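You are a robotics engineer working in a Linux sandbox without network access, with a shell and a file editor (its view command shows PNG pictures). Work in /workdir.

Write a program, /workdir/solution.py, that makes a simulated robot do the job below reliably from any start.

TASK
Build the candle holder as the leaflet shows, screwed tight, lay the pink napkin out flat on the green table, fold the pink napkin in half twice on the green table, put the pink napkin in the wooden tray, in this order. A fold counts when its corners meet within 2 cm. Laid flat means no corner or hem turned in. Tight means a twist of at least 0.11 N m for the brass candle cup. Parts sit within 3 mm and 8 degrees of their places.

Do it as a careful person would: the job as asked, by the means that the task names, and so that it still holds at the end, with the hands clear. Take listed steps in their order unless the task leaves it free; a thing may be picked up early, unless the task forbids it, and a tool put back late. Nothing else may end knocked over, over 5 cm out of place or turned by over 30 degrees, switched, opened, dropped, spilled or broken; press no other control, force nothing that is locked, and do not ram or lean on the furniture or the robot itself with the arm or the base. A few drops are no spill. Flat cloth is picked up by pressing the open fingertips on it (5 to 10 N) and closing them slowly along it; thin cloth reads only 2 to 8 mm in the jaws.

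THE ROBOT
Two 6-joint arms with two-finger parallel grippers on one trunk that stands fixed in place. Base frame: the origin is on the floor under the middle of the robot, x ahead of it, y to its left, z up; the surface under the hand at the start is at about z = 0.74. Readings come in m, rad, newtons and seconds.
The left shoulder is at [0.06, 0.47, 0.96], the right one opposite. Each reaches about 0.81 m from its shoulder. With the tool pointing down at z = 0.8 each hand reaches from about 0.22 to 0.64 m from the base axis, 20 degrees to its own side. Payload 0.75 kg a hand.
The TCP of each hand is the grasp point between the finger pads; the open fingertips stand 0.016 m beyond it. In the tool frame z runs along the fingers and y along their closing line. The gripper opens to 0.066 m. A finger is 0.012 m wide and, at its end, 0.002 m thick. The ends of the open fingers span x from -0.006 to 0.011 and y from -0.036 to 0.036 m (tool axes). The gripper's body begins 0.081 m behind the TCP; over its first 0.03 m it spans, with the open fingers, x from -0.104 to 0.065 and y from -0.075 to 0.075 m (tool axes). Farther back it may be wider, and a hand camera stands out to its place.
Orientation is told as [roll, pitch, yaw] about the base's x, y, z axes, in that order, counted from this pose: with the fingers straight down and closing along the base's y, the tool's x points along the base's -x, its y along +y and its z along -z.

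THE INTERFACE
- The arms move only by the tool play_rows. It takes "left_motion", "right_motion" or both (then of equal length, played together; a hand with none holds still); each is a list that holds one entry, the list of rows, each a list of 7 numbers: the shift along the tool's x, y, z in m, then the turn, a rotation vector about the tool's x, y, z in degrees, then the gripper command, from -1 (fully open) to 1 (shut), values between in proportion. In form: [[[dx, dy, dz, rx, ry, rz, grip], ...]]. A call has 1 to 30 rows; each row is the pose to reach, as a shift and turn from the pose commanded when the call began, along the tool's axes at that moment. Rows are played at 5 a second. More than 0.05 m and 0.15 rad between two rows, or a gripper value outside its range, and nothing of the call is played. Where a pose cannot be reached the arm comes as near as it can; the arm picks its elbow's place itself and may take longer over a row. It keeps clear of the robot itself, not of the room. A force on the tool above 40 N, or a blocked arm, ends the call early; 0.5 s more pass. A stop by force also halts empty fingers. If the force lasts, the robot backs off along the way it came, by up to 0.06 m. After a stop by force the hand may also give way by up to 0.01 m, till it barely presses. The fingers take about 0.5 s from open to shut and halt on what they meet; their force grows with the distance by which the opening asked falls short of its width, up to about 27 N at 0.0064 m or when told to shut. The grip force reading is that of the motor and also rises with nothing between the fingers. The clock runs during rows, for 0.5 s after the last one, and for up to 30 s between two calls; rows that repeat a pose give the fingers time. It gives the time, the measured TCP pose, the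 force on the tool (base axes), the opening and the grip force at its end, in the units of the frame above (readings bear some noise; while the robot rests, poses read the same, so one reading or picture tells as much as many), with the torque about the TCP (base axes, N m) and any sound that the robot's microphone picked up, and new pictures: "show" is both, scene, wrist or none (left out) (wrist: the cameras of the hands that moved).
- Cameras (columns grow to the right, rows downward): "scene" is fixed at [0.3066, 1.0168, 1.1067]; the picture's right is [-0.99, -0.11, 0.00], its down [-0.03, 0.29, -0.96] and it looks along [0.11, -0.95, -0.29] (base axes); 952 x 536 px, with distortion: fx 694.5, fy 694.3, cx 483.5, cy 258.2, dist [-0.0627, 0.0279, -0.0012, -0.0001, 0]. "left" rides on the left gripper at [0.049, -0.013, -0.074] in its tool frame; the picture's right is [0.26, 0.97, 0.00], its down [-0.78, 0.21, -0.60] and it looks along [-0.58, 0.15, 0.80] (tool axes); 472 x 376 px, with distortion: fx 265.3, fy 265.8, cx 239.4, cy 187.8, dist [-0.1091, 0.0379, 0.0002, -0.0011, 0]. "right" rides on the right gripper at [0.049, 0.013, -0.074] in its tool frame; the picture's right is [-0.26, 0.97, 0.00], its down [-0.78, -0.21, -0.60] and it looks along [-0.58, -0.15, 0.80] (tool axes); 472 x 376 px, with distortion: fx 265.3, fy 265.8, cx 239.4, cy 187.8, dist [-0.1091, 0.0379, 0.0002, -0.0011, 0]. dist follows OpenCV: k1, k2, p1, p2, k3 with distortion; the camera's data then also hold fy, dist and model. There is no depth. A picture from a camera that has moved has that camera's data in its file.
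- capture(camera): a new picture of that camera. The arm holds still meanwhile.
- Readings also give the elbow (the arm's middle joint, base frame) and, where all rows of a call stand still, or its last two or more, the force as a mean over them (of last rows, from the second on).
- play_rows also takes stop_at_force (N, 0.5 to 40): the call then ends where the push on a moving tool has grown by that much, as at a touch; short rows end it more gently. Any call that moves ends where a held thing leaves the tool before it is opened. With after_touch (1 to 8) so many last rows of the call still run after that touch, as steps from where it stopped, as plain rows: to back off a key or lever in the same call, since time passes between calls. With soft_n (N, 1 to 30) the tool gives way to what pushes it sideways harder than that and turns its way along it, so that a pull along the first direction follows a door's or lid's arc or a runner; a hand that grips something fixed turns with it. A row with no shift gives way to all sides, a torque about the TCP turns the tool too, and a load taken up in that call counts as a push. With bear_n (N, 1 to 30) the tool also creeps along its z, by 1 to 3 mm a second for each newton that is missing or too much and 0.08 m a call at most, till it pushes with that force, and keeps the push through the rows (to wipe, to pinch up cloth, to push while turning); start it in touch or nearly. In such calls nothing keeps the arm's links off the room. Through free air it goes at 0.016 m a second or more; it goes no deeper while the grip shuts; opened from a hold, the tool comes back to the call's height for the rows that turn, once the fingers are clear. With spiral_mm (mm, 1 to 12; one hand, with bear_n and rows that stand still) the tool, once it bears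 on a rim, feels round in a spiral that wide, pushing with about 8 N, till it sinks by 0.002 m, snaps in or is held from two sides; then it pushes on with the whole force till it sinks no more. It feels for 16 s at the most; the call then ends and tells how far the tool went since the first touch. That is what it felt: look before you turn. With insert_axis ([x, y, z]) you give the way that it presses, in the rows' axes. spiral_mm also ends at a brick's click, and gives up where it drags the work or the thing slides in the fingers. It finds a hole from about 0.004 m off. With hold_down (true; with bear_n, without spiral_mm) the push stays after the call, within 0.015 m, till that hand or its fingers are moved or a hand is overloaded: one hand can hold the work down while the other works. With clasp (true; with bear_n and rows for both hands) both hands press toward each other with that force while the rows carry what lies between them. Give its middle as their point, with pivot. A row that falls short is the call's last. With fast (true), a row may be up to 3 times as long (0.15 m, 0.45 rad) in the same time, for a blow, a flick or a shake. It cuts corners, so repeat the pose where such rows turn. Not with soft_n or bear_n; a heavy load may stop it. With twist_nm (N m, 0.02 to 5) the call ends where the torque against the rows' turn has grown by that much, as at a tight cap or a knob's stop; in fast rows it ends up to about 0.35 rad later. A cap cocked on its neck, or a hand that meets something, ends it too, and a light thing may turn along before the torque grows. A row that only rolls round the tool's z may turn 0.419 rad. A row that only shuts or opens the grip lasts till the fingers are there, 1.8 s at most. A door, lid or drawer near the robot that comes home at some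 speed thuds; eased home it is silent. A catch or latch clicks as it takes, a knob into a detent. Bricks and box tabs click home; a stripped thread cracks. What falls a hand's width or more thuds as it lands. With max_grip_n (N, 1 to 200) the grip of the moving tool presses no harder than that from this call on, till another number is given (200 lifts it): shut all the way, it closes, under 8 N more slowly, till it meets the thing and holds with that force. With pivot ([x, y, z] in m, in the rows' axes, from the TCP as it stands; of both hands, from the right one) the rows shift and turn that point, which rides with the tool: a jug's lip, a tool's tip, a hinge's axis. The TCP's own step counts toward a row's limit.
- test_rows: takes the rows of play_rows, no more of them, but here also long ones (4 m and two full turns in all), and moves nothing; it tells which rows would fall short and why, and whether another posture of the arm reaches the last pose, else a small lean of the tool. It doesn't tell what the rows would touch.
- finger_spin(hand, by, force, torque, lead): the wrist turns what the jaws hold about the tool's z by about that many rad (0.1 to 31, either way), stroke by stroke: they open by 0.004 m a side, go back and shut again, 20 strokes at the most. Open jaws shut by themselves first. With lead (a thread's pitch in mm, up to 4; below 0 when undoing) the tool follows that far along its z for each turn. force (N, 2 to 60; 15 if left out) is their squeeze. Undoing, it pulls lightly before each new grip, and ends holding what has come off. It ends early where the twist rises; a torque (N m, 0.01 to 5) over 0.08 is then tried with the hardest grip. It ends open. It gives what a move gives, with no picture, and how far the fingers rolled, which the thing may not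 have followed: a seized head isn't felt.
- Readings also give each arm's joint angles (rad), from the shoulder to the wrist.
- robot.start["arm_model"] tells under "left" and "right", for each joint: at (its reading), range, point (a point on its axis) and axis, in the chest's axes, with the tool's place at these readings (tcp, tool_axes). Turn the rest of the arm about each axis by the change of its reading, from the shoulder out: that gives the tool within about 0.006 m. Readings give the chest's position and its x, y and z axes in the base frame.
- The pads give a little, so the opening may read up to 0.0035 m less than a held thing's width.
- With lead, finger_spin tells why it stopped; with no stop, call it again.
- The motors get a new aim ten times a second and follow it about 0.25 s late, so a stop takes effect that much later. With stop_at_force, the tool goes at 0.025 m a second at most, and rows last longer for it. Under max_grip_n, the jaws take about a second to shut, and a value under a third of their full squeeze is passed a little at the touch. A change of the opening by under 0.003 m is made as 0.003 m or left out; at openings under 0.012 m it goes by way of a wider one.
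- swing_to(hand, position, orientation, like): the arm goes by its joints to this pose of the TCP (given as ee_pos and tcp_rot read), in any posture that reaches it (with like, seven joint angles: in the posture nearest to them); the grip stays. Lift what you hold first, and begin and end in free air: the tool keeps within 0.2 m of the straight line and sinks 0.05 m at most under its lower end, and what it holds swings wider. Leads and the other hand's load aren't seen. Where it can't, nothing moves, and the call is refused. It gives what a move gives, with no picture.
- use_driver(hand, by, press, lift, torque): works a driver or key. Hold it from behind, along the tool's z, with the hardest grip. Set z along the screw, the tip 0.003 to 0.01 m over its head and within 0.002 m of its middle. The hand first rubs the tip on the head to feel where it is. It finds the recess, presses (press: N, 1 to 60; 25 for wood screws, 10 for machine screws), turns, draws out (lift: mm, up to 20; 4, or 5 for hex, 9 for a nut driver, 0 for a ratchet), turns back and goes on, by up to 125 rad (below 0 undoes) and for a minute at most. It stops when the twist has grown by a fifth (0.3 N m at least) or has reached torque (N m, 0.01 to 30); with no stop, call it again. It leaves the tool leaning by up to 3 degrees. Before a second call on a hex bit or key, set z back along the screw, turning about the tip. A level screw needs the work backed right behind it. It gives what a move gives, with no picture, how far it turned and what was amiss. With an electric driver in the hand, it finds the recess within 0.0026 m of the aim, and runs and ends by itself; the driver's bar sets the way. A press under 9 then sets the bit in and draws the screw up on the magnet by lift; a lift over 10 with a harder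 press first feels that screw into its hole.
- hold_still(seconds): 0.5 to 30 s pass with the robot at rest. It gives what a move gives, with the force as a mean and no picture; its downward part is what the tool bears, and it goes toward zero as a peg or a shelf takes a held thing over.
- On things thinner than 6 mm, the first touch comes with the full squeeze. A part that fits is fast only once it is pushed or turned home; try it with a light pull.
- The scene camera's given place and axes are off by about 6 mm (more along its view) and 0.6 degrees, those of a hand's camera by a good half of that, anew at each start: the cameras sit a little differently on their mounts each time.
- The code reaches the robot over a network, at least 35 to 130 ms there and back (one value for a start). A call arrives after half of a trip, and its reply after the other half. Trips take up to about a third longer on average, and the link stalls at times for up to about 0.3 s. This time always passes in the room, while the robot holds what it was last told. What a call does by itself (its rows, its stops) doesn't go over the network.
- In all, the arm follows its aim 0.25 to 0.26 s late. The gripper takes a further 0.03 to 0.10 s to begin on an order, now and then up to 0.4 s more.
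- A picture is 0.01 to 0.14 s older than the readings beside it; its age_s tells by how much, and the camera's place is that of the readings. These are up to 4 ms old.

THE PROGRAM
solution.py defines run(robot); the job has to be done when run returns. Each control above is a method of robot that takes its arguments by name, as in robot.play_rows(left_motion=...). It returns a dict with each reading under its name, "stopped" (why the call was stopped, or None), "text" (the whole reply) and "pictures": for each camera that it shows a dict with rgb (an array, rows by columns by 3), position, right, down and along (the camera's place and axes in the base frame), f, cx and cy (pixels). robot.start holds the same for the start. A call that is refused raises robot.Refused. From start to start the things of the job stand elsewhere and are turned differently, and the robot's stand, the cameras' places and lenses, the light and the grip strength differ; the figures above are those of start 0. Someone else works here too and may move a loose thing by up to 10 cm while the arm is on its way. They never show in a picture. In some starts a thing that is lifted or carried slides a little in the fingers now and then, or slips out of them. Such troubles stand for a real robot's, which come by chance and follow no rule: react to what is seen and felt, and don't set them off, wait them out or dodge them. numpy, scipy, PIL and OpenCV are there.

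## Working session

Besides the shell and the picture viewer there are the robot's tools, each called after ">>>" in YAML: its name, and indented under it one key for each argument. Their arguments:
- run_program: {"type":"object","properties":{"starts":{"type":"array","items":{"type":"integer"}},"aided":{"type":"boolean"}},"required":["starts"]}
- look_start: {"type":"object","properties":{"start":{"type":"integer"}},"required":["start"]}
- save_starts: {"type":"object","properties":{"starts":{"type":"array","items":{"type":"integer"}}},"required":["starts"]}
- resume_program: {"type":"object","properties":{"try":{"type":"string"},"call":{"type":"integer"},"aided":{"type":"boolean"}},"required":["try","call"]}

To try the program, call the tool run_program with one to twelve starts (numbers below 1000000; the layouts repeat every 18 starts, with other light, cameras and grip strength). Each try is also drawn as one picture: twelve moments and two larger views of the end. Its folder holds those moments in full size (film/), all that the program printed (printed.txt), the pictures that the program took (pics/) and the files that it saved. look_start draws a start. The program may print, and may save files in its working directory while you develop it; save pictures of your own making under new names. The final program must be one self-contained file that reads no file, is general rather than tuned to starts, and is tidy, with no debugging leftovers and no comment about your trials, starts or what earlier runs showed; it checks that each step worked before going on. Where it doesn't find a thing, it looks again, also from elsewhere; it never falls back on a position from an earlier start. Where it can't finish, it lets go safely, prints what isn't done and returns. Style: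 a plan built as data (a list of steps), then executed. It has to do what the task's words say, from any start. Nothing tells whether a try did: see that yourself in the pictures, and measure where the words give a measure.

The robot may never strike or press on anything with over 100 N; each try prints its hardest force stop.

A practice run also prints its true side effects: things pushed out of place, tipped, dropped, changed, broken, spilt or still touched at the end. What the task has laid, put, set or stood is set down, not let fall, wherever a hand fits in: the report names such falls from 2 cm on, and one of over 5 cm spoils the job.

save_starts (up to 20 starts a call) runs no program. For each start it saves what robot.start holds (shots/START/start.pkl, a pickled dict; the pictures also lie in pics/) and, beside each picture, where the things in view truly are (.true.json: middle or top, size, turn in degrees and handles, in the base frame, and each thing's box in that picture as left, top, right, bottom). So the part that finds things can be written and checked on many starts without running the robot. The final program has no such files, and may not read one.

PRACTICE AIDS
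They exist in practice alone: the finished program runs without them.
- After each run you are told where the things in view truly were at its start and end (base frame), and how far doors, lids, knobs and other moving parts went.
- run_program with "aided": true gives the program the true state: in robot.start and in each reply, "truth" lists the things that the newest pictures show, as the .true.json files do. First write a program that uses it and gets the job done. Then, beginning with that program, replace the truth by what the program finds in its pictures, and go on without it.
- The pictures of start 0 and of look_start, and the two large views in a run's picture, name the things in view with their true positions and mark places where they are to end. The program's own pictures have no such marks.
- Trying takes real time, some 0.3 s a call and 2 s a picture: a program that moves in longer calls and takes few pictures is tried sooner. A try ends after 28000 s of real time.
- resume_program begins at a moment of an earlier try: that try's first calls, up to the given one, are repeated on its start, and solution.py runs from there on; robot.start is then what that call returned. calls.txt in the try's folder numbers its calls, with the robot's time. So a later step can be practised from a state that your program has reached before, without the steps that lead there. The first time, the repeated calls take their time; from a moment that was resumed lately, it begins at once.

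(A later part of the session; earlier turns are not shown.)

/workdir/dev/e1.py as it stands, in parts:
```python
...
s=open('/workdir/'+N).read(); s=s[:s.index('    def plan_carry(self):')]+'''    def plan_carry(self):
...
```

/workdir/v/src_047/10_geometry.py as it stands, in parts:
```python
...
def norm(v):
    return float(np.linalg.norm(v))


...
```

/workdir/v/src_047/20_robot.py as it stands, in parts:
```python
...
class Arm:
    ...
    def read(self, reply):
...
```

```bash
cd /workdir; cat > dev/r2.py <<'EOF'
"""compact story"""
import sys,re,glob,ast,numpy as np,itertools
for d in sorted(glob.glob(f'/workdir/runs/{sys.argv[1]}_start*'),key=lambda s:int(s.split('start')[1])):
    if sys.argv[2:] and d.split('start')[1] not in sys.argv[2:]: continue
    print(d.split('/')[-1]); acc=''; step=''
    for l in open(d+'/dev.txt').read().split('\n'):
        w=l.split()
        if l.startswith('W STEP'): step=l[7:]
        elif l.startswith('W sweep'): acc+=f"sw{w[2]} L{w[3]} t{float(w[5]):.1f} {l[l.index('['):l.index(']')+1].replace(' ','')} "
        elif l.startswith('W square'): acc+='sq '
        elif l.startswith('W fetch'): acc+='fetch '
        elif l.startswith('W fold'): acc+='FOLD2 ' if 'again' in step else 'FOLD1 '
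        elif l.startswith('W carry kind'): acc+='TRAY '
        elif l.startswith('W regather'): acc+='r%d '%(1000*float(w[2]))
        elif l.startswith('W pinch'):
            g=[[float(x) for x in s.split(',')] for s in re.findall(r'\[([^\]]*)\]',l)]
            acc+='F'+'/'.join('%d'%x for x in g[0])+' w'+'/'.join('%.1f'%(1000*x) for x in g[-1])+' '
        elif l.startswith('W carried'):
            if min(ast.literal_eval(l[10:l.index(']')+1]))<0.0008 and 'LOST' not in acc: acc+='LOST '
        elif l.startswith('W AGAIN'): acc+='! '
        elif l.startswith('LOOK'):
            g=re.findall(r'\[([^\[\]]*)\]',l); f=lambda s:'/'.join('%d'%float(x) for x in s.split())
            ex=''
            if '[[' in l and 'flat' not in step:
                c=np.array(ast.literal_eval(l[l.index('[['):])); gp=sorted(np.linalg.norm(a[:2]-b_[:2]) for a,b_ in itertools.combinations(c,2))
                ex=' gap %d'%(gp[-1] if gp[-1]<100 else gp[1])
            if acc: print('  ',w[1],acc+'-> A%.2f'%float(w[5]),f(g[0]) if 'flat' in step else f(g[2]),'m'+f(g[3])+ex)
            acc=''
    if acc: print('  ',acc)
EOF
python3 dev/r2.py 048
```

```text
048_start1
   43 sw-1 L297 t0.7 [37,34] F14/16 w2.1/2.1 -> A0.95 272/306/314/297 m4/10/2/28
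   58 sw-1 L310 t-0.0 [31,31] F16/14 w0.0/2.1 ! -> A0.94 273/301/315/301 m9/8/2/22
   80 sw-1 L307 t-0.0 [31,34] F20/20 w2.1/2.1 -> A1.00 318/314/315/304 m3/4/1/10
   104 sw-1 L320 t0.0 [31,34] r17 F14/16 w2.1/2.1 -> A0.99 315/306/314/304 m0/9/1/12
   129 FOLD1 F13/12 w2.1/2.1 -> A0.51 163/327 m7/6/3/5 gap 5
   148 FOLD2 F13/20 w12.6/3.3 ! -> A0.50 157/308/157/304 m8/4/3/6
   174 sw1 L315 t0.2 [31,31] r32 F18/13 w3.3/3.3 -> A0.51 166/321/154/299 m5/2/11/2
   200 sw-1 L326 t0.0 [31,31] r29 r22 F14/14 w1.5/2.4 -> A0.48 162/318/149/302 m2/5/9/16
   222 sw-1 L326 t-0.0 [34,34] F15/16 w7.2/2.4 LOST -> A0.51 159/302/150/318 m2/6/7/14
048_start4
   43 sw-1 L316 t0.5 [31,34] F9/11 w2.5/1.8 -> A0.97 300/319/311/309 m4/6/3/11
   65 FOLD1 F13/9 w1.8/2.0 -> A0.49 161/331 m4/4/0/8 gap 5
   86 FOLD2 F6/13 w2.2/2.2 ! -> A0.50 153/310/155/310 m11/2/1/0
   107 sw1 L331 t0.2 [34,34] F9/10 w2.0/2.1 -> A0.84 247/300/281/315 m5/1/6/19
   129 sw-1 L314 t-0.1 [31,34] F8/12 w2.2/2.2 -> A1.01 315/320/313/312 m4/2/6/5
   151 FOLD1 F8/9 w1.7/2.2 -> A0.51 167/331 m5/8/6/3 gap 8
   173 FOLD2 F12/17 w2.9/2.7 -> A0.26 174/162 m2/10/4/6 gap 12
   202 TRAY r28 F20 w3.1 -> A0.24 165/161 m8/3/3/11 gap 15
048_start10
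   57 sw-1 L310 t0.4 [55,34] F11/13 w1.7/2.0 -> A0.88 332/297/311/271 m12/1/0/55
   79 sw-1 L315 t1.6 [31,31] F12/14 w1.7/1.7 -> A0.99 314/316/311/306 m2/3/9/6
   100 FOLD1 F14/11 w2.0/1.7 -> A0.50 162/329 m6/3/6/1 gap 14
   122 FOLD2 F18/15 w2.6/2.6 -> A0.25 168/162 m2/0/6/5 gap 33
   149 TRAY F16 w2.3 -> A0.26 171/165 m5/2/7/12 gap 17
048_start11
   43 sw1 L275 t-0.4 [31,37] F10/15 w2.7/2.7 -> A0.41 215/151/135/282 m9/11/20/87
   68 sw-1 L282 t0.8 [37,31] F7/12 w1.9/1.9 -> A0.78 281/241/276/248 m10/2/3/24
   92 sw-1 L284 t1.6 [40,31] r24 F9/17 w2.3/1.9 -> A0.80 249/306/314/224 m10/2/22/0
   116 sw-1 L315 t0.0 [49,34] r34 F15/20 w1.9/1.5 -> A0.95 310/270/320/292 m3/3/5/19
   139 sw1 L364 t-0.7 [31,31] F14/18 w1.9/1.9 -> A0.61 237/222/250/232 m24/2/16/10
   166 sw-1 L315 t0.4 [31,31] r24 F9/20 w1.5/1.9 -> A0.76 266/250/290/231 m5/25/1/9
   188 sw1 L336 t-0.7 [31,31] F11/17 w3.4/1.9 -> A0.63 159/223/326/219 m13/12/1/23
   213 sw-1 L336 t-0.8 [31,40] F15/15 w1.9/2.3 -> A0.84 209/295/311/292 m16/24/2/11
   235 sw1 L309 t0.3 [31,31] F16/17 w2.3/1.5 -> A0.97 258/314/317/303 m19/9/3/6
   257 sw-1 L253 t-0.2 [31,34] F10/17 w1.9/1.9 -> A0.90 306/267/321/256 m35/4/2/0
048_start15
   47 sw-1 L240 t-1.2 [31,55] F11/11 w3.0/13.3 LOST -> A0.29 114/177/143/212 m32/4/94/19
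   73 sw1 L298 t1.0 [34,55] F13/9 w3.4/1.9 -> A0.35 154/147/182/263 m0/12/10/105
   95 sw-1 L350 t0.4 [31,37] F18/10 w1.9/1.9 -> A0.54 184/239/253/231 m13/7/14/21
   117 sw-1 L290 t0.1 [55,34] F12/9 w2.3/1.9 -> A0.70 221/308/284/241 m14/19/3/9
   140 sw1 L302 t-1.4 [31,34] F15/11 w1.9/1.9 -> A0.96 294/293/301/319 m12/8/9/2
   162 sw1 L323 t0.0 [31,31] F18/7 w1.9/1.9 -> A0.98 294/297/300/320 m13/7/5/9
   179 sw-1 L319 t-0.0 [34,46] r23 F10/12 w0.4/1.9 ! -> A0.97 302/307/301/311 m8/8/5/9
   203 sw-1 L303 t0.0 [31,31] r18 F10/14 w2.3/2.7 -> A0.95 304/267/308/316 m5/10/6/11
   215 sq -> A0.90 300/257/302/316 m3/10/5/12
   227 sq -> A0.89 299/252/299/317 m3/4/6/13
   239 sq -> A0.95 303/275/315/313 m11/17/5/10
048_start22
   48 sw-1 L315 t0.5 [31,31] F7/15 w2.0/1.7 -> A0.94 294/317/311/268 m2/6/1/27
   70 sw-1 L321 t0.0 [31,31] F7/10 w2.0/2.0 -> A1.00 311/318/313/309 m2/2/1/9
   87 sw1 L315 t-1.5 [31,31] F9/8 w0.0/1.7 ! -> A0.95 314/306/277/317 m2/12/2/11
   109 sw1 L324 t-0.1 [31,31] F10/16 w2.0/2.0 -> A0.84 267/293/275/311 m7/7/19/6
   133 sw-1 L324 t-0.0 [31,31] r24 F15/11 w2.2/2.2 -> A0.98 298/321/313/291 m1/2/7/11
   157 sw-1 L326 t0.0 [34,34] r40 F8/16 w2.0/2.2 -> A1.01 312/320/315/310 m2/2/4/7
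   181 FOLD1 F5/12 w1.7/2.2 -> A0.50 167/330 m5/7/1/6 gap 12
   198 FOLD2 F17/13 w12.3/3.9 ! -> A0.50 155/307/154/316 m4/3/1/8
   223 sw1 L326 t0.1 [31,31] F11/14 w2.0/2.0 -> A0.47 155/277/141/323 m8/18/27/16
   248 sw-1 L289 t0.2 [34,34] F8/13 w2.0/2.2 -> A0.38 173/243/110/257 m29/8/13/9
048_start29
   43 sw1 L270 t-0.4 [31,37] F10/16 w2.7/2.7 -> A0.45 204/172/153/297 m24/11/20/105
   68 sw-1 L338 t0.7 [55,31] F13/9 w2.1/2.1 -> A0.86 287/301/306/248 m26/4/1/14
   91 sw-1 L309 t1.6 [34,31] F12/13 w2.1/12.0 -> A0.97 307/316/307/292 m3/3/9/18
   115 sw-1 L321 t-0.0 [34,31] r21 F21/19 w2.1/1.8 -> A0.94 297/274/314/298 m15/4/9/19
   140 sw-1 L321 t1.6 [31,31] r18 F14/13 w1.8/2.1 -> A0.95 302/309/301/300 m2/6/20/8
   164 sw-1 L316 t-0.0 [34,31] r18 F12/18 w2.4/2.1 -> A0.91 286/313/301/284 m12/5/21/3
   188 sw-1 L322 t-0.0 [34,31] r22 F15/12 w2.1/2.1 -> A0.91 285/312/302/296 m14/5/20/3
   210 sw-1 L319 t-0.0 [31,31] F12/18 w2.1/2.1 -> A0.90 285/310/301/290 m13/8/21/1
   232 sw-1 L317 t-0.0 [34,31] F13/12 w2.1/2.1 -> A0.85 289/274/291/291 m10/15/21/2
   254 sw1 L287 t-0.0 [34,31] F12/16 w2.4/1.5 -> A0.82 275/265/307/279 m9/12/15/1
048_start40
   43 sw-1 L316 t0.5 [31,34] F10/11 w1.8/1.8 -> A0.97 313/302/303/310 m3/7/4/10
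   65 FOLD1 F8/11 w2.1/2.3 -> A0.50 162/331 m3/5/0/9 gap 8
   82 FOLD2 F10/15 w2.5/2.5 ! -> A0.49 155/314/155/301 m4/4/3/8
   104 sw1 L319 t0.2 [31,31] F10/10 w1.8/2.1 -> A0.99 304/311/313/319 m3/5/3/6
   125 FOLD1 F7/10 w1.6/2.3 -> A0.52 169/334 m1/8/2/6 gap 6
   142 FOLD2 F17/18 w2.5/2.5 ! -> A0.49 166/311/157/292 m3/6/3/4
   163 sw1 L317 t0.1 [43,31] F10/20 w1.6/2.8 -> A0.49 203/225/143/310 m14/2/10/24
   185 sw1 L325 t0.1 [31,37] F9/9 w1.8/2.1 -> A0.52 236/225/142/282 m22/2/1/18
   210 sw-1 L358 t-0.7 [34,31] F10/11 w1.8/1.6 -> A0.79 310/295/243/230 m6/12/5/4
   225 sw-1 L314 t-1.8 [31,31] F17/10 w2.1/0.0 ! -> A0.79 310/288/243/234 m3/9/12/2
   240 sw-1 L298 t-0.0 [37,31] F15/13 w1.8/0.0 ! -> A0.79 302/284/238/237 m7/11/15/4
   262 sw-1 L312 t-1.8 [31,31] F17/10 w1.8/2.1 -> A0.97 299/316/305/257 m4/10/29/12
048_start47
   46 sw1 L271 t-0.3 [31,37] F11/14 w2.4/2.1 -> A0.43 218/121/214/292 m16/23/16/62
   73 sw-1 L345 t0.7 [31,31] r27 F16/16 w1.8/1.8 -> A0.74 229/306/273/252 m0/19/4/35
   95 sw-1 L311 t-0.1 [31,31] F15/10 w2.8/2.1 -> A0.79 258/278/299/250 m17/0/7/8
   118 sw1 L308 t-1.5 [31,34] F10/16 w1.8/2.4 -> A0.77 310/232/264/303 m17/9/27/17
   141 sw-1 L323 t-1.3 [34,31] F12/11 w1.8/3.2 -> A0.77 303/272/230/265 m8/18/0/28
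   164 sw1 L323 t1.4 [31,34] F6/9 w1.8/2.1 -> A0.76 306/224/281/300 m10/11/4/15
   187 sw-1 L315 t-1.4 [34,31] F12/14 w1.8/2.8 -> A0.87 308/298/269/250 m4/8/26/7
   212 sw-1 L311 t-1.7 [31,34] r19 F16/11 w1.8/2.1 -> A0.90 307/311/295/275 m4/19/11/9
   224 sq -> A0.87 301/305/307/279 m2/11/8/10
048_start51
   48 sw-1 L252 t-1.1 [31,55] F11/10 w2.2/1.9 -> A0.59 286/193/245/173 m5/12/6/2
   73 sw1 L291 t0.0 [31,31] F13/12 w1.9/1.9 -> A0.69 217/217/267/279 m1/1/19/12
   95 sw1 L299 t-0.0 [31,43] F16/14 w2.7/2.4 -> A0.73 217/256/310/295 m6/5/22/31
   118 sw-1 L307 t1.2 [34,31] F11/8 w2.2/1.9 -> A0.92 314/313/319/242 m5/2/3/4
   140 sw-1 L334 t-1.6 [31,31] F16/12 w2.4/1.9 -> A0.88 305/306/279/301 m6/10/1/8
   152 sq -> A0.96 309/311/303/316 m5/13/1/9
   175 FOLD1 F12/5 w1.9/1.6 -> A0.52 166/330 m7/5/3/9 gap 8
   192 FOLD2 F13/19 w1.9/3.2 ! -> A0.50 157/310/159/284 m8/7/4/6
   213 sw1 L292 t0.1 [31,34] F11/10 w1.9/1.9 -> A0.93 277/301/302/314 m9/6/2/12
   225 sq -> A0.97 303/306/307/314 m10/4/3/9
   247 sw-1 L314 t-0.0 [31,34] F11/14 w2.2/2.2 -> A1.00 308/313/313/313 m5/4/2/11
   269 sw-1 L321 t0.0 [31,31] F16/13 w1.9/2.2 -> A1.01 302/315/312/320 m2/5/3/11
048_start58
   43 sw-1 L318 t0.5 [31,34] F10/11 w1.8/1.6 -> A0.99 308/316/309/313 m4/9/3/10
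   65 FOLD1 F10/14 w1.6/1.9 -> A0.50 160/335 m12/5/0/6 gap 12
   82 FOLD2 F12/15 w10.4/3.5 ! -> A0.50 155/312/150/298 m12/3/9/6
   105 sw1 L326 t0.1 [31,40] r21 F8/10 w3.2/2.5 -> A0.47 148/267/157/314 m1/9/15/4
   130 sw1 L330 t0.0 [34,34] F8/12 w1.8/1.8 -> A0.87 283/284/263/307 m4/1/9/8
   152 sw-1 L321 t0.1 [31,31] F10/9 w1.9/1.9 -> A1.01 310/319/314/315 m4/5/4/8
   174 sw-1 L322 t0.0 [31,34] F10/23 w2.1/2.0 -> A1.02 315/321/315/313 m6/3/4/6
   196 sw1 L332 t0.0 [55,31] F15/13 w1.8/1.9 -> A0.81 259/273/283/315 m7/1/14/13
   218 sw1 L328 t0.0 [31,43] F8/13 w1.9/1.9 -> A0.88 284/277/315/318 m5/1/8/6
   240 sw1 L327 t-0.0 [31,37] F8/10 w1.6/1.9 -> A0.86 287/242/304/311 m25/2/9/3
   266 sw-1 L310 t1.4 [31,31] F14/17 w11.8/2.1 -> A0.94 281/313/309/311 m9/18/9/5
048_start65
   43 sw1 L269 t-0.4 [31,37] F14/12 w2.9/2.1 -> A0.36 158/141/181/297 m0/11/46/102
   68 sw-1 L330 t0.4 [34,31] F12/11 w13.3/2.2 -> A0.54 161/306/302/184 m10/8/3/6
   90 sw1 L310 t-1.0 [31,34] F11/15 w1.9/1.9 -> A0.84 317/186/317/317 m21/8/4/10
   112 sw1 L321 t0.0 [31,31] F10/11 w1.9/2.2 -> A0.88 294/250/301/314 m11/9/4/16
   134 sw1 L317 t0.0 [31,31] F10/11 w1.9/1.9 -> A0.82 322/227/278/271 m16/13/9/12
   157 sw-1 L299 t-1.4 [34,31] F12/15 w3.6/3.3 -> A0.75 307/304/202/266 m15/25/18/3
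   180 sw1 L310 t1.3 [34,31] F16/13 w1.9/1.9 -> A0.88 310/248/290/309 m9/21/2/17
   195 sw1 L313 t-0.1 [31,34] F13/16 w0.0/1.9 ! -> A0.89 307/249/291/307 m8/21/4/21
   217 sw1 L311 t-0.1 [31,31] F17/11 w1.9/1.9 -> A0.87 295/251/283/313 m1/20/0/10
   240 sw-1 L303 t-1.5 [31,31] F10/16 w2.2/2.5 -> A0.86 311/312/262/255 m6/19/20/1
```

```bash
cd /workdir; wc -l src/*.py; cat src/65_napkin.py
```

```text
   149 src/10_geometry.py
   396 src/20_robot.py
    80 src/25_planning.py
   240 src/30_calibration.py
    91 src/40_seeing.py
   255 src/50_parts_seeing.py
   455 src/55_holder.py
   181 src/60_napkin_seeing.py
   478 src/65_napkin.py
    58 src/80_plan.py
  2383 total
# --------------------------------------------------------------------------------------------
# Laying out, folding and putting away the napkin
# --------------------------------------------------------------------------------------------

NEAR, FAR = -1, 1       # the hem by which the napkin is swept out
HEM_SPAN = 0.204        # of the hands as they hold a hem taut
HEM_DROP = 0.28         # how far the napkin then hangs down, about
FOLD_DROP = 0.142       # and how far it hangs from a crease
CREASE_SPAN = 0.286     # of the hands as they pinch the first crease
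SHORT_SPAN = 0.118      # and the second
TRAIL = 0.11            # the folded napkin follows a hand like a rod of this length
TAUT = 0.012            # they draw a crease out by this much
EMPTY = 0.0008          # shut fingers read less than this if they hold no cloth
DOUBLED = 0.0026        # more than this on a ridge of two layers
BUNCH = 0.007           # and more than this if a crease stands crosswise between them


def drawn_back(arm, pose, height, way):
    """A pose raised, and moved toward the arm's shoulder but not over the stand."""
    pos = pose[0] + np.r_[-way * toward(arm.bearing(pose[0])), height]
    return np.maximum(pos, [min(pose[0][0], 0.26), -np.inf, -np.inf]), pose[1]


def square(centre, angle):
    """The corners of the napkin lying flat, in the order of Napkin.quad."""
    return centre + SIDE / 2 * np.array([(-1, 1), (-1, -1), (1, -1), (1, 1)]) @ turn(UP * angle)[:2, :2].T


class Folder:
    """Both hands' work on the napkin."""

    def __init__(self, body, room, views):
        self.body, self.room = body, room
        self.napkin = Napkin(views, room.map.outline(grown(room.map.anywhere(is_pink) & ~room.map.anywhere(is_table), 2)).mean(0), 0.18)
        self.swept = [FAR]      # the hems by which it has been swept out
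        self.closed = None      # the heading from its middle to its closed corner, once it is folded twice
        self.site = None        # the centre and heading of the square where it is laid out

    # Seeing

    def look(self, centre=None):
        """See the napkin anew from both sides, and from more places until it shows whole."""
        body, centre, views, napkin = self.body, self.napkin.centre if centre is None else centre, [], None
        for back, yaw, lean, aside in ((0.04, 1.8, 0.3, 0), (0.16, 1.2, -0.15, 0), (0.04, 1.8, 0.3, -0.2), (0.04, 1.8, 0.3, 0.2)):
            x, y = np.clip(centre + [0, aside], (0.39, -0.12), (0.5, 0.12))
            body.travel({arm: (at((x - back, y + 0.24 * arm.side), 0.31), attitude(-yaw * arm.side, lean)) for arm in body.arms}, grip=-1)
            views += [body.view(arm) for arm in body.arms]
            try:
                napkin = Napkin(views, centre)
            except Again:
                centre = np.array([x, y])
                continue
            centre = napkin.centre
            if napkin.whole:
                break
        if not napkin:
            raise Failed("the napkin is not to be seen")
        self.napkin = napkin
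        dev_look(self)
        return napkin

    def look_at_tray(self):
        """Views of the tray from two sides."""
        arm, centre, views = self.body.right, self.room.tray[0] if self.room.tray else np.array([0.48, -0.33]), []
        for yaw in (0.9, -0.6):
            self.body.travel({arm: arm.reaching(at(centre - 0.08 * toward(yaw), 0.26), attitude(yaw, -0.2))}, grip=-1)
            views.append(self.body.view(arm))
        return views, centre

    def find_tray(self):
        tray = find_tray(*self.look_at_tray())
        say("W tray", tray, self.room.tray, self.body.robot.truth.get("wooden tray", {}).get("centre"))
        self.room.tray = tray or self.room.tray
        if not self.room.tray:
            raise Again("the tray is not to be seen")

    # Planning

    def plan(self, stations, stiffness=0.3):
        """The cost and the poses for these stations, clear of all that stands on the table."""
        boxes = [Box(box.middle, box.axes, box.half + 0.008) for box in self.room.boxes()]
        return plan_hands(stations, [TABLE] + boxes, stiffness)

    def sites(self, half, run_up, easiest, work):
        """Centres and headings where a rectangle has room and the hands can do their work, the best first.

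        The run-up lies beyond its side along the heading. The search starts from the sites that suit the
        arms best, each as x, y and heading. For a site, work gives the lists of stations that must be in reach.
        """
        ranked = []
        for (x, y, angle), dx, dy, swing in itertools.product(easiest, range(-2, 8), range(-5, 9), range(-2, 3)):
            site = np.array([x + 0.0125 * dx, y + 0.016 * dy]), angle + 0.1 * swing
            room, edge = self.room.clearance(*site, half)
            if room > 0.004 and edge > 0.015:
                beyond = self.room.clearance(site[0] + toward(site[1]) * half[0], site[1], (run_up, half[1] - 0.02))[0]
                tight = max(0.035 - room, 0) + max(0.03 - edge, 0) + 0.3 * max(0.01 - beyond, 0)
                ranked.append((tight + 0.007 * norm([dx, dy, swing]), site))
        for _, site in sorted(ranked, key=lambda entry: entry[0])[:250]:
            if all(self.plan(job[::-1])[1] for job in work(site)):
                yield site

    def hem_stations(self, site, hem, span):
        """For the hands that hold a hem: to let the napkin hang, trail it over the site and spread the hem."""
        centre, angle = site
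        steps = [(-0.21, HEM_DROP + 0.04, 0, 0.6), (-0.21, HEM_DROP + 0.02, 0, 0.6), (-0.14, HEM_DROP, 0, 0.6),
                 (-0.06, HEM_DROP - 0.025, 0, 0.6), (0.03, 0.13, 0, 0.3), (0.12, 0.02, 0, 0),
                 (0.123, 0.001, -0.026, 0), (0.157, 0.001, HEM_GAP + 0.041, 0)]
        return [in_line(self.body.arms, centre + toward(angle) * hem * way, across(toward(angle)), max(span + wider, 0.175),
                        height, angle + math.pi / 2, 0, slack) for way, height, wider, slack in steps]

    def corner_stations(self, corners, diagonal):
        """For shut fingers just inside the ends of one diagonal, of corners in the order of Napkin.quad."""
        left, right = corners[[0, 2] if diagonal else [3, 1]]
        return in_line(self.body.arms, (left + right) / 2, unit(left - right), norm(left - right) - 0.03, 0.001, math.pi / 2, 0, 0.6)

    def crease_stations(self, site, span, steps):
        """For the hands that hold a crease across a site's heading."""
        centre, angle = site
        return [in_line(self.body.arms, centre + toward(angle) * way, across(toward(angle)), span, height, angle, tilt, slack)
                for way, height, tilt, slack in steps]

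    def lifting(self, site, span):
        """Stations to take a crease and lift it."""
        return (self.crease_stations(site, span, [(0, 0.001, 0, 0)])
                + self.crease_stations(site, span + TAUT, [(0, FOLD_DROP + 0.03, 0, 0.9)]))

    def laying(self, site, span, tilt):
        """Stations to trail the hanging halves over a site and lay their crease along its side.

        The less the layers bend at the tilted fingers, the less they shift against each other.
        """
        stations = self.crease_stations(site, span + TAUT, [(0.13, FOLD_DROP + 0.028, 0, 0.9), (0.125, FOLD_DROP + 0.01, tilt / 2, 0.9),
                                                            (0.035, FOLD_DROP - 0.035, tilt, 0.9), (-0.055, 0.04 * tilt, tilt, tilt - 0.2)])
        stations[-1][self.body.left].slack = 0.15
        return stations

    # Moving

    def onto_line(self, arm, pose):
        """The pose just below an arm's hand, shifted so that the nearest white line runs midway between its fingers."""
        way = unit(pose[1][:2, 1])
        offset = line_offset(self.body.view(arm), (pose[0] + TIP * pose[1][:, 2])[:2], way)
        say("W line", arm.name, (offset * way).round(4))
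        return pose[0] + np.r_[offset * way, 0], pose[1]

    def come_down(self, poses, gap, press, astride=False):
        """Bring the fingertips down on the cloth from above, astride a white line if asked, and press; an idle hand is parked."""
        body = self.body
        body.travel({arm: drawn_back(arm, poses[arm], 0.16, 0.07) if arm in poses else park_pose(arm) for arm in body.arms},
                    grip=grip_for(gap), max_grip_n=200)
        body.move({arm: [drawn_back(arm, pose, 0.14, 0.02), raised(pose, 0.025)] for arm, pose in poses.items()})
        if astride:
            poses.update({arm: self.onto_line(arm, pose) for arm, pose in poses.items()})
        goals, astray = dict(poses), list(poses)
        for _ in range(4 if astride else 1):
            for arm in astray if _ else ():
                poses[arm] = poses[arm][0] + (goals[arm][0] - arm.pos) * [0.8, 0.8, 0], poses[arm][1]
            body.move({arm: [raised(poses[arm], 0.008)] for arm in astray}, speed=0.05)
            if body.follow({arm: [raised(poses[arm], 0.003)] + [poses[arm]] * 3 for arm in astray}, press=[0, 0, press / 2, press]):
                self.rise(poses)
                raise Again("a hand has come down on something")
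            astray = [arm for arm in astray if abs((goals[arm][0] - arm.pos) @ arm.rot[:, 1]) > 0.0018]
            if astride: say("W e", [(1000 * (arm.pos - goals[arm][0]) @ arm.rot).round(1) for arm in poses])
            if not astray:
                break

    def rise(self, arms):
        """Lift the hands off the cloth and apart."""
        self.body.move({arm: [raised(arm.pose, 0.05)] for arm in arms}, speed=0.1)
        self.body.move({arm: [drawn_back(arm, arm.pose, 0.09, 0.02), drawn_back(arm, arm.pose, 0.11, 0.07)] for arm in arms})

    def gather(self, poses, wide, narrow, press):
        """Close the pressing fingers slowly. Where the robot stops because the cloth slips, press anew and go on."""
        for _ in range(4):
            widths = np.linspace(wide, narrow, math.ceil((wide - narrow) / 0.0041) + 1)[1:]
            stopped = self.body.still(poses, [grip_for(width) for width in widths])
            wide = max(arm.width for arm in poses)
            if not stopped or wide < narrow + 0.003:
                return
            say("W regather", wide)
            self.body.follow({arm: [pose] * 2 for arm, pose in poses.items()}, grip=grip_for(wide), press=[press / 2, press])

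    def pinch(self, poses, gap, press, deep=False, astride=False):
        """Pinch up the cloth under the fingertips, and make sure that each hand has it.

        For a deep pinch the fingers stop pressing before they shut, so that they also get the layer beneath.
        They squeeze hard only on what is thin, since a bunch would tangle.
        """
        body = self.body
        self.come_down(poses, gap, press, astride)
        f = [round(arm.force[2]) for arm in poses]
        self.gather(poses, gap, max(gap - 0.036, 0.014), press)
        w0 = [arm.width for arm in poses]
        if not deep:
            body.still(poses, [1, 1, 1], max_grip_n=10)
        body.follow({arm: [pose, pose, raised(pose, 0.002), raised(pose, 0.004)] for arm, pose in poses.items()}, press=[press / 2, press / 4, 0, 0])
        if deep:
            body.still(poses, [1, 1, 1], max_grip_n=4)
        w1 = [arm.width for arm in poses]
        body.still(poses, [1, 1], max_grip_n=200 if max(arm.width for arm in poses) < BUNCH else 10)
        say("W pinch", f, w0, w1, [arm.width for arm in poses])
        if min(arm.width for arm in poses) < EMPTY:
            self.unpinch(poses, gap)
            raise Again("the fingers have not got the napkin")

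    def unpinch(self, poses, gap):
        """Open the fingers on the table, so that they spread again what they have gathered."""
        self.body.follow({arm: [pose] * 2 for arm, pose in poses.items()}, press=[2, 4])
        self.body.still(poses, [grip_for(width) for width in np.linspace(0.014, gap + 0.004, 8)], max_grip_n=200)
        self.rise(poses)

    def carry(self, path, speed, rest=0):
        """Carry the cloth through a list of {arm: pose}. Tells whether each hand still has it."""
        if self.body.move(legs(path), speed=speed, rest=rest):
            self.body.move(legs(path[-1:]), speed=speed)
        say("W carried", [arm.width for arm in path[0]], dev_corners(self.body))
        return min(arm.width for arm in path[0]) > EMPTY

    def release(self, arms, shift):
        self.body.still(arms, [grip_for(0.015), grip_for(0.025)], max_grip_n=200)
        self.body.move({arm: [(arm.pos + np.r_[shift, 0.004], arm.rot)] for arm in arms}, speed=0.06)
        self.rise(arms)

    def drag(self, start, end, gap=0, press=2.5, speed=0.06):
        """Press the fingers on the cloth and slide it over the table."""
        self.come_down(start, gap, press)
        say("W down", [(1000 * (arm.pos - pose[0])).round() for arm, pose in start.items()], [arm.force.round() for arm in start])
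        for _ in range(3):
            self.body.move(legs([end]), speed=speed, press=press)
            say("W slid", [(1000 * (arm.pos - pose[0])).round() for arm, pose in end.items()], [arm.force.round() for arm in start])
            if max(norm((pose[0] - arm.pos)[:2]) for arm, pose in end.items()) < 0.004:
                break
        self.rise(end)

    def tug(self, places, shift):
        """Slide the napkin with one hand, by the first of these places where a hand can do that."""
        for xy in places:
            poses = min((self.plan([{arm: Station(at(xy + share * shift, 0.001), math.pi / 2, 0, 0.6)} for share in (0, 1)])
                         for arm in self.body.arms), key=lambda plan: plan[0])[1]
            if poses:
                say("W tug", xy, shift)
                return self.drag(*poses)
        raise Failed("the napkin is out of reach")

    # Steps

    def uncover(self):
        """Pull the napkin off any part that lies under it."""
        for part in PARTS:
            xy = self.room.places[part]
            for _ in range(3):
                cloth = self.napkin.map.xy[self.napkin.map.anywhere(is_pink) & grown(self.napkin.mask, -5)]
                far = np.linalg.norm(cloth - xy, axis=1)
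                if far.min() > part.radius + 0.003:
                    break
                way = unit(self.napkin.centre - xy)
                order = np.argsort(np.linalg.norm(cloth - xy - way * (part.radius + 0.03), axis=1))
                self.tug(cloth[order[:3000:300]], 0.06 * way)
                self.look()
        self.body.travel({arm: park_pose(arm) for arm in self.body.arms})

    def choose_site(self):
        """Find the square where the napkin is to be laid out."""
        def work(site):
            return ([self.hem_stations(site, hem, HEM_SPAN) for hem in (NEAR, FAR)]
                    + [[self.corner_stations(square(*site), diagonal)] for diagonal in (0, 1)])

        self.site = next(self.sites((SIDE / 2, SIDE / 2), 0.05, [(0.412, 0, 0)], work), None)
        say("W site", self.site)
        if not self.site:
            raise Failed("there is no room to lay out the napkin")

    def plan_sweep(self):
        """The likeliest hem whose ends the hands can reach, and the poses to take it and sweep the napkin out; or None."""
        arms, napkin, (centre, angle) = self.body.arms, self.napkin, self.site
        stale = {hem: 0.6 * (self.swept[-1] == hem) + 3 * (self.swept[-2:] == [hem] * 2) for hem in (NEAR, FAR)}
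        hems = sorted((stale[hem] - score, hem, first, last) for hem in stale for score, first, last in napkin.hems(hem * toward(angle)))
        level = angle + math.pi / 2
        for (cost, hem, first, last), swing in itertools.product(hems, (0, 0.3, 0.6)):
            margins, places, lines = map(np.array, zip(*[napkin.spot(first, 1), napkin.spot(last, -1)][::-hem]))
            middle, chord = places.mean(0), places[0] - places[1]
            turned = wrap(heading(chord) - level)
            askew = turned + np.array([wrap(heading(hem * line) - heading(chord)) for line in lines])
            askew -= np.clip(askew, -swing, swing)
            stations = [{arm: Station(at(xy, 0.001), level + own) for arm, xy, own in zip(arms, places, askew)}]
            if any(self.room.floor_at(xy, level + own) != 0 for xy, own in zip(places, askew)) or not self.plan(stations)[1]:
                continue
            span = np.clip(min((last - first) * napkin.map.step + 0.013, SIDE) - margins.sum() - HEM_GAP, 0.175, HEM_SPAN)
            start, end = middle - 0.015 * hem * toward(angle + turned), (middle + centre - 0.21 * hem * toward(angle)) / 2
            for share, slack in ((0, 0.45), (0.5, 0.6), (1, 0.6)):
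                wide = span + (1 - share) * min(norm(chord) + 0.02 - span, 0)
                stations.append(in_line(arms, start + share * (end - start), toward(level + (1 - share) * turned), wide, 0.07 + 0.2 * share, 0, 0, slack))
                for arm, own in zip(arms, askew):
                    stations[-1][arm].closing = level + (1 - share) * (own + turned) / 2
            poses = self.plan(stations + self.hem_stations(self.site, hem, span))[1]
            if poses:
                say("W sweep", hem, last - first, swing, round(turned, 2), round(-cost, 2), (1000 * margins).round().astype(int).tolist(), *places)
                for arm, own in zip(arms, askew):      # a leaning hand holds the pinched ridge up or down
                    ridge = poses[0][arm][1].T @ np.r_[across(hem * toward(level + own)), 0]
                    for held in poses[-7:-4]:
                        held[arm] = raised(held[arm], -0.032 * (held[arm][1] @ ridge)[2])
                return hem, poses
        return None

    def sweep(self, hem, poses):
        """Lift the napkin by a hem, trail it over the table, and spread that hem as the fingers open."""
        body, (down, spread) = self.body, poses[-2:]
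        self.pinch(poses[0], HEM_GAP, 7)
        self.swept.append(hem)
        self.carry([{arm: raised(pose, 0.025) for arm, pose in poses[0].items()}] + poses[1:-6], 0.15, rest=3)
        self.carry(poses[-6:-2], 0.14)
        self.carry([down], 0.05)
        body.follow({arm: [pose] * 2 for arm, pose in down.items()}, press=[1, 2])
        body.follow({arm: [between(down[arm], spread[arm], k / 8) for k in range(1, 9)] for arm in body.arms},
                    grip=[grip_for(width) for width in np.minimum(0.014 + 0.0072 * np.arange(8), 0.05)], press=2, max_grip_n=200)
        self.rise(body.arms)

    def square_up(self):
        """Draw the ends of the slacker diagonal out to where they belong."""
        quad, (centre, angle) = self.napkin.quad, self.site
        spokes = quad - quad.mean(0)
        own = heading([dot(spokes, square(0, 0)).sum(), dot(spokes, square(0, math.pi / 2)).sum()])
        diagonal = int(self.napkin.diagonals.argmin() == 0)
        for share in (0.2, 0.6, 1.0):
            site = quad.mean(0) + share * (centre - quad.mean(0)), own + share * (angle - own)
            poses = self.plan([self.corner_stations(corners, diagonal) for corners in (quad, square(*site))])[1]
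            if poses and (min(self.room.clearance(*site, (SIDE / 2, SIDE / 2))) > 0.008 or share == 1):
                say("W square", diagonal, share, site)
                return self.drag(*poses)

    def fetch(self):
        """Pinch the napkin with one hand, wherever that can be done, and trail it onto its site."""
        napkin, centre = self.napkin, self.site[0]
        places = napkin.map.xy[::12, ::12][grown(napkin.mask, -20)[::12, ::12]]
        way = unit(centre - napkin.centre)
        for xy, closing in itertools.product(places[np.argsort(-places @ way)], np.arange(4) * math.pi / 4):
            floor = self.room.floor_at(xy, closing)
            if floor is None:
                continue
            path = [(xy, floor + 0.001, 0), ((xy + centre) / 2, 0.2, 0.9), (centre + 0.04 * way, 0.16, 0.9), (centre + 0.08 * way, 0.015, 0.6)]
            poses = min((self.plan([{arm: Station(at(place, height), closing, 0, slack)} for place, height, slack in path])
                         for arm in self.body.arms), key=lambda plan: plan[0])[1]
            if poses:
                say("W fetch", xy, closing, floor)
                self.pinch(poses[0], HEM_GAP, 8)
                self.carry([{arm: raised(pose, 0.05) for arm, pose in poses[0].items()}] + poses[1:], 0.12)
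                return self.release(poses[0], (0, 0))
        raise Failed("the napkin is out of reach")

    def lay_flat(self):
        """Sweep the napkin out by one hem after another, and draw it square, until it lies flat."""
        napkin = self.look()
        for _ in range(20):
            if sweep := self.plan_sweep():
                self.sweep(*sweep)
            else:
                self.fetch()
            napkin = self.look()
            for _ in range(3):
                if napkin.is_open() and napkin.missing.max() < 0.02 and not napkin.is_flat():
                    self.square_up()
                    napkin = self.look()
            if napkin.is_flat():
                return
        raise Failed("the napkin does not come to lie flat")

    def plan_fold(self, start, span, sites, tilt):
        """Poses to pinch a crease across the heading of start, lift it so that the halves hang together, and lay them down.

        They go onto that site where the hands change their lean least; it is returned too.
        """
        plans = []
        for site in itertools.islice(sites, 25):
            midway = (start[0] + site[0] + 0.13 * toward(site[1])) / 2, start[1] + wrap(site[1] - start[1]) / 2
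            cost, poses = self.plan(self.lifting(start, span) + self.lifting(midway, span)[1:] + self.laying(site, span, tilt), 60)
            if poses:
                plans.append((cost + 0.005 * len(plans), poses, site))
        if not plans:
            raise Undone("the napkin lies out of reach for folding")
        _, poses, site = min(plans, key=lambda plan: plan[0])
        say("W fold", start, site, round(span, 3), [[round(math.asin(p[arm][1][2, 0] / math.hypot(p[arm][1][2, 0], p[arm][1][2, 2])), 1) for p in poses] for arm in self.body.arms], [round(math.asin(abs(p[1][2, 1])), 2) for p in poses[-1].values()])
        return poses, site

    def fold(self, poses, site, layers, gap=0.05, press=7):
        """Make a planned fold of one layer or two."""
        body = self.body
        self.pinch(poses[0], gap, press, deep=True, astride=True)
        if max(arm.width for arm in body.arms) > BUNCH or (layers == 2 and body.left.width < DOUBLED):
            self.unpinch(poses[0], gap)
            raise Undone("the fingers have not got the crease")
        self.swept += [NEAR, NEAR]
        self.carry(poses[1:-2], 0.12, rest=3)
        self.carry(poses[-2:], 0.1)
        self.release(body.arms, -0.025 * toward(site[1]))

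    def fold_once(self):
        """Fold the far half onto the near one, and lay them aslant, so that both hands reach the next crease."""
        def work(site):
            return ([self.lifting((site[0] + [0.004, stray], site[1] - math.pi / 2), SHORT_SPAN) for stray in (-0.014, 0.014)]
                    + [self.laying(site, CREASE_SPAN, 0.55)])

        if not self.napkin.is_flat():
            raise Undone("the napkin does not lie flat")
        near_left, near_right, far_right, far_left = quad = self.napkin.quad
        line = unit(near_left + far_left - near_right - far_right)
        middle = np.mean(self.napkin.chord(quad.mean(0), line), 0)
        sites = self.sites((SIDE / 4, SIDE / 2), 0.05, [(0.395, 0.07, 0.28)], work)
        poses, site = self.plan_fold((middle, heading(line) - math.pi / 2), CREASE_SPAN, sites, 0.55)
        self.fold(poses, site, 1)
        if not self.look(site[0]).is_folded(SIDE / 2, SIDE):
            raise Undone("the halves of the napkin do not meet")

    def fold_again(self):
        """Fold both layers in half, and lay them with their closed corner in reach of the right hand."""
        def work(site):
            lead = site[1] - 0.75 * math.pi
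            return [[{self.body.right: Station(at(site[0] + 0.085 * toward(lead) + 0.008, 0.001), lead + math.pi / 2)}],
                    self.laying(site, SHORT_SPAN, 0.85)]

        napkin = self.napkin
        if not napkin.is_folded(SIDE / 2, SIDE) or napkin.sizes[0] > napkin.sizes[1]:
            raise Undone("the napkin does not lie folded in half")
        middle = napkin.chord(napkin.centre, toward(napkin.angle))[1] - (0.023 + SHORT_SPAN / 2) * toward(napkin.angle)
        sites = self.sites((SIDE / 4, SIDE / 4), 0.05, [(0.45, 0.02, -0.8)], work)
        poses, site = self.plan_fold((middle, napkin.angle - math.pi / 2), SHORT_SPAN, sites, 0.85)
        v = dev_variant(self.body)
        self.fold(poses, site, 2, [0.05, 0.057][v % 2], [10, 7][v // 2 % 2])
        self.closed = site[1] - 0.75 * math.pi
        if not self.look(site[0]).is_folded(SIDE / 2, SIDE / 2):
            say("W NOT FOLDED")

    def plan_carry(self):
        """Poses to draw the folded napkin by its closed corner along a curve and over the rim, till it lies amid the tray."""
        arm, napkin, (centre, angle) = self.body.right, self.napkin, self.room.tray
        lead = self.closed + wrap(4 * (napkin.angle + math.pi / 4 - self.closed)) / 4
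        start = napkin.rim[(napkin.rim @ toward(lead)).argmax()] - 0.028 * toward(lead)
        share, plans = np.linspace(0, 1, 41), []
        for way in np.arange(-2.8, 0.3, 0.2):
            trailing = way
            for _ in range(3):
                end = centre + 0.087 * toward(trailing)
                knots = [start, start + 0.08 * toward(lead), end - 0.2 * toward(way), end]
                curve = sum(math.comb(3, k) * np.outer(share ** k * (1 - share) ** (3 - k), knot) for k, knot in enumerate(knots))
                trailing = lead
                for step in np.diff(curve, axis=0):
                    trailing += step @ across(toward(trailing)) / TRAIL
            askew = abs(wrap(4 * (trailing - angle) + math.pi)) / 4
            headings = np.unwrap([heading(step) for step in np.gradient(curve, axis=0)])
            gone = np.r_[0, np.cumsum(np.linalg.norm(np.diff(curve, axis=0), axis=1))]
            heights = np.minimum(np.minimum(0.001 + 0.8 * gone, 0.08), 0.016 + 0.6 * (gone[-1] - gone))
            path = list(zip(curve, heights, headings))[::4] + [(end, TRAY_FLOOR + 0.002, headings[-1])]
            for swing in (0, -0.4, 0.4, -0.8, 0.8) if askew < 0.33 else ():
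                cost, poses = self.plan([{arm: Station(at(xy, height), turned + swing + math.pi / 2, 0, 0.45 * (height > 0.02))}
                                         for xy, height, turned in path], 3)
                if poses:
                    plans.append((cost + np.abs(np.diff(headings)).sum() + 2 * abs(swing) + 15 * askew ** 2, poses, way, trailing, askew, swing))
        if not plans:
            raise Undone("the folded napkin is out of reach")
        say("W carry kind", round(lead, 2), [np.round([p[0], *p[2:]], 2).tolist() for p in sorted(plans, key=lambda p: p[0])[:2]])
        return min(plans, key=lambda plan: plan[0])[1]

    def put_in_tray(self):
        arm = self.body.right
        if not self.napkin.is_folded(SIDE / 2, SIDE / 2):
            raise Undone("the napkin does not lie folded")
        poses = self.plan_carry()
        self.pinch(poses[0], 0.045, 9)
        self.carry(poses[1:3], 0.1)
        self.carry(poses[3:5], 0.1)
        self.carry(poses[5:-1], 0.1)
        self.body.follow({arm: [poses[-1][arm]] * 2}, press=[1, 2])
        self.body.still([arm], [grip_for(width) for width in np.linspace(0.014, 0.044, 6)], max_grip_n=200)
        self.rise([arm])
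        views, centre = self.look_at_tray()
        self.napkin = Napkin(views, centre)
        tray = find_tray(views, centre, (is_wood, is_cloth))
        say("W in tray", tray, self.room.tray, self.room.within_tray(self.napkin.rim))
        dev_look(self)
```

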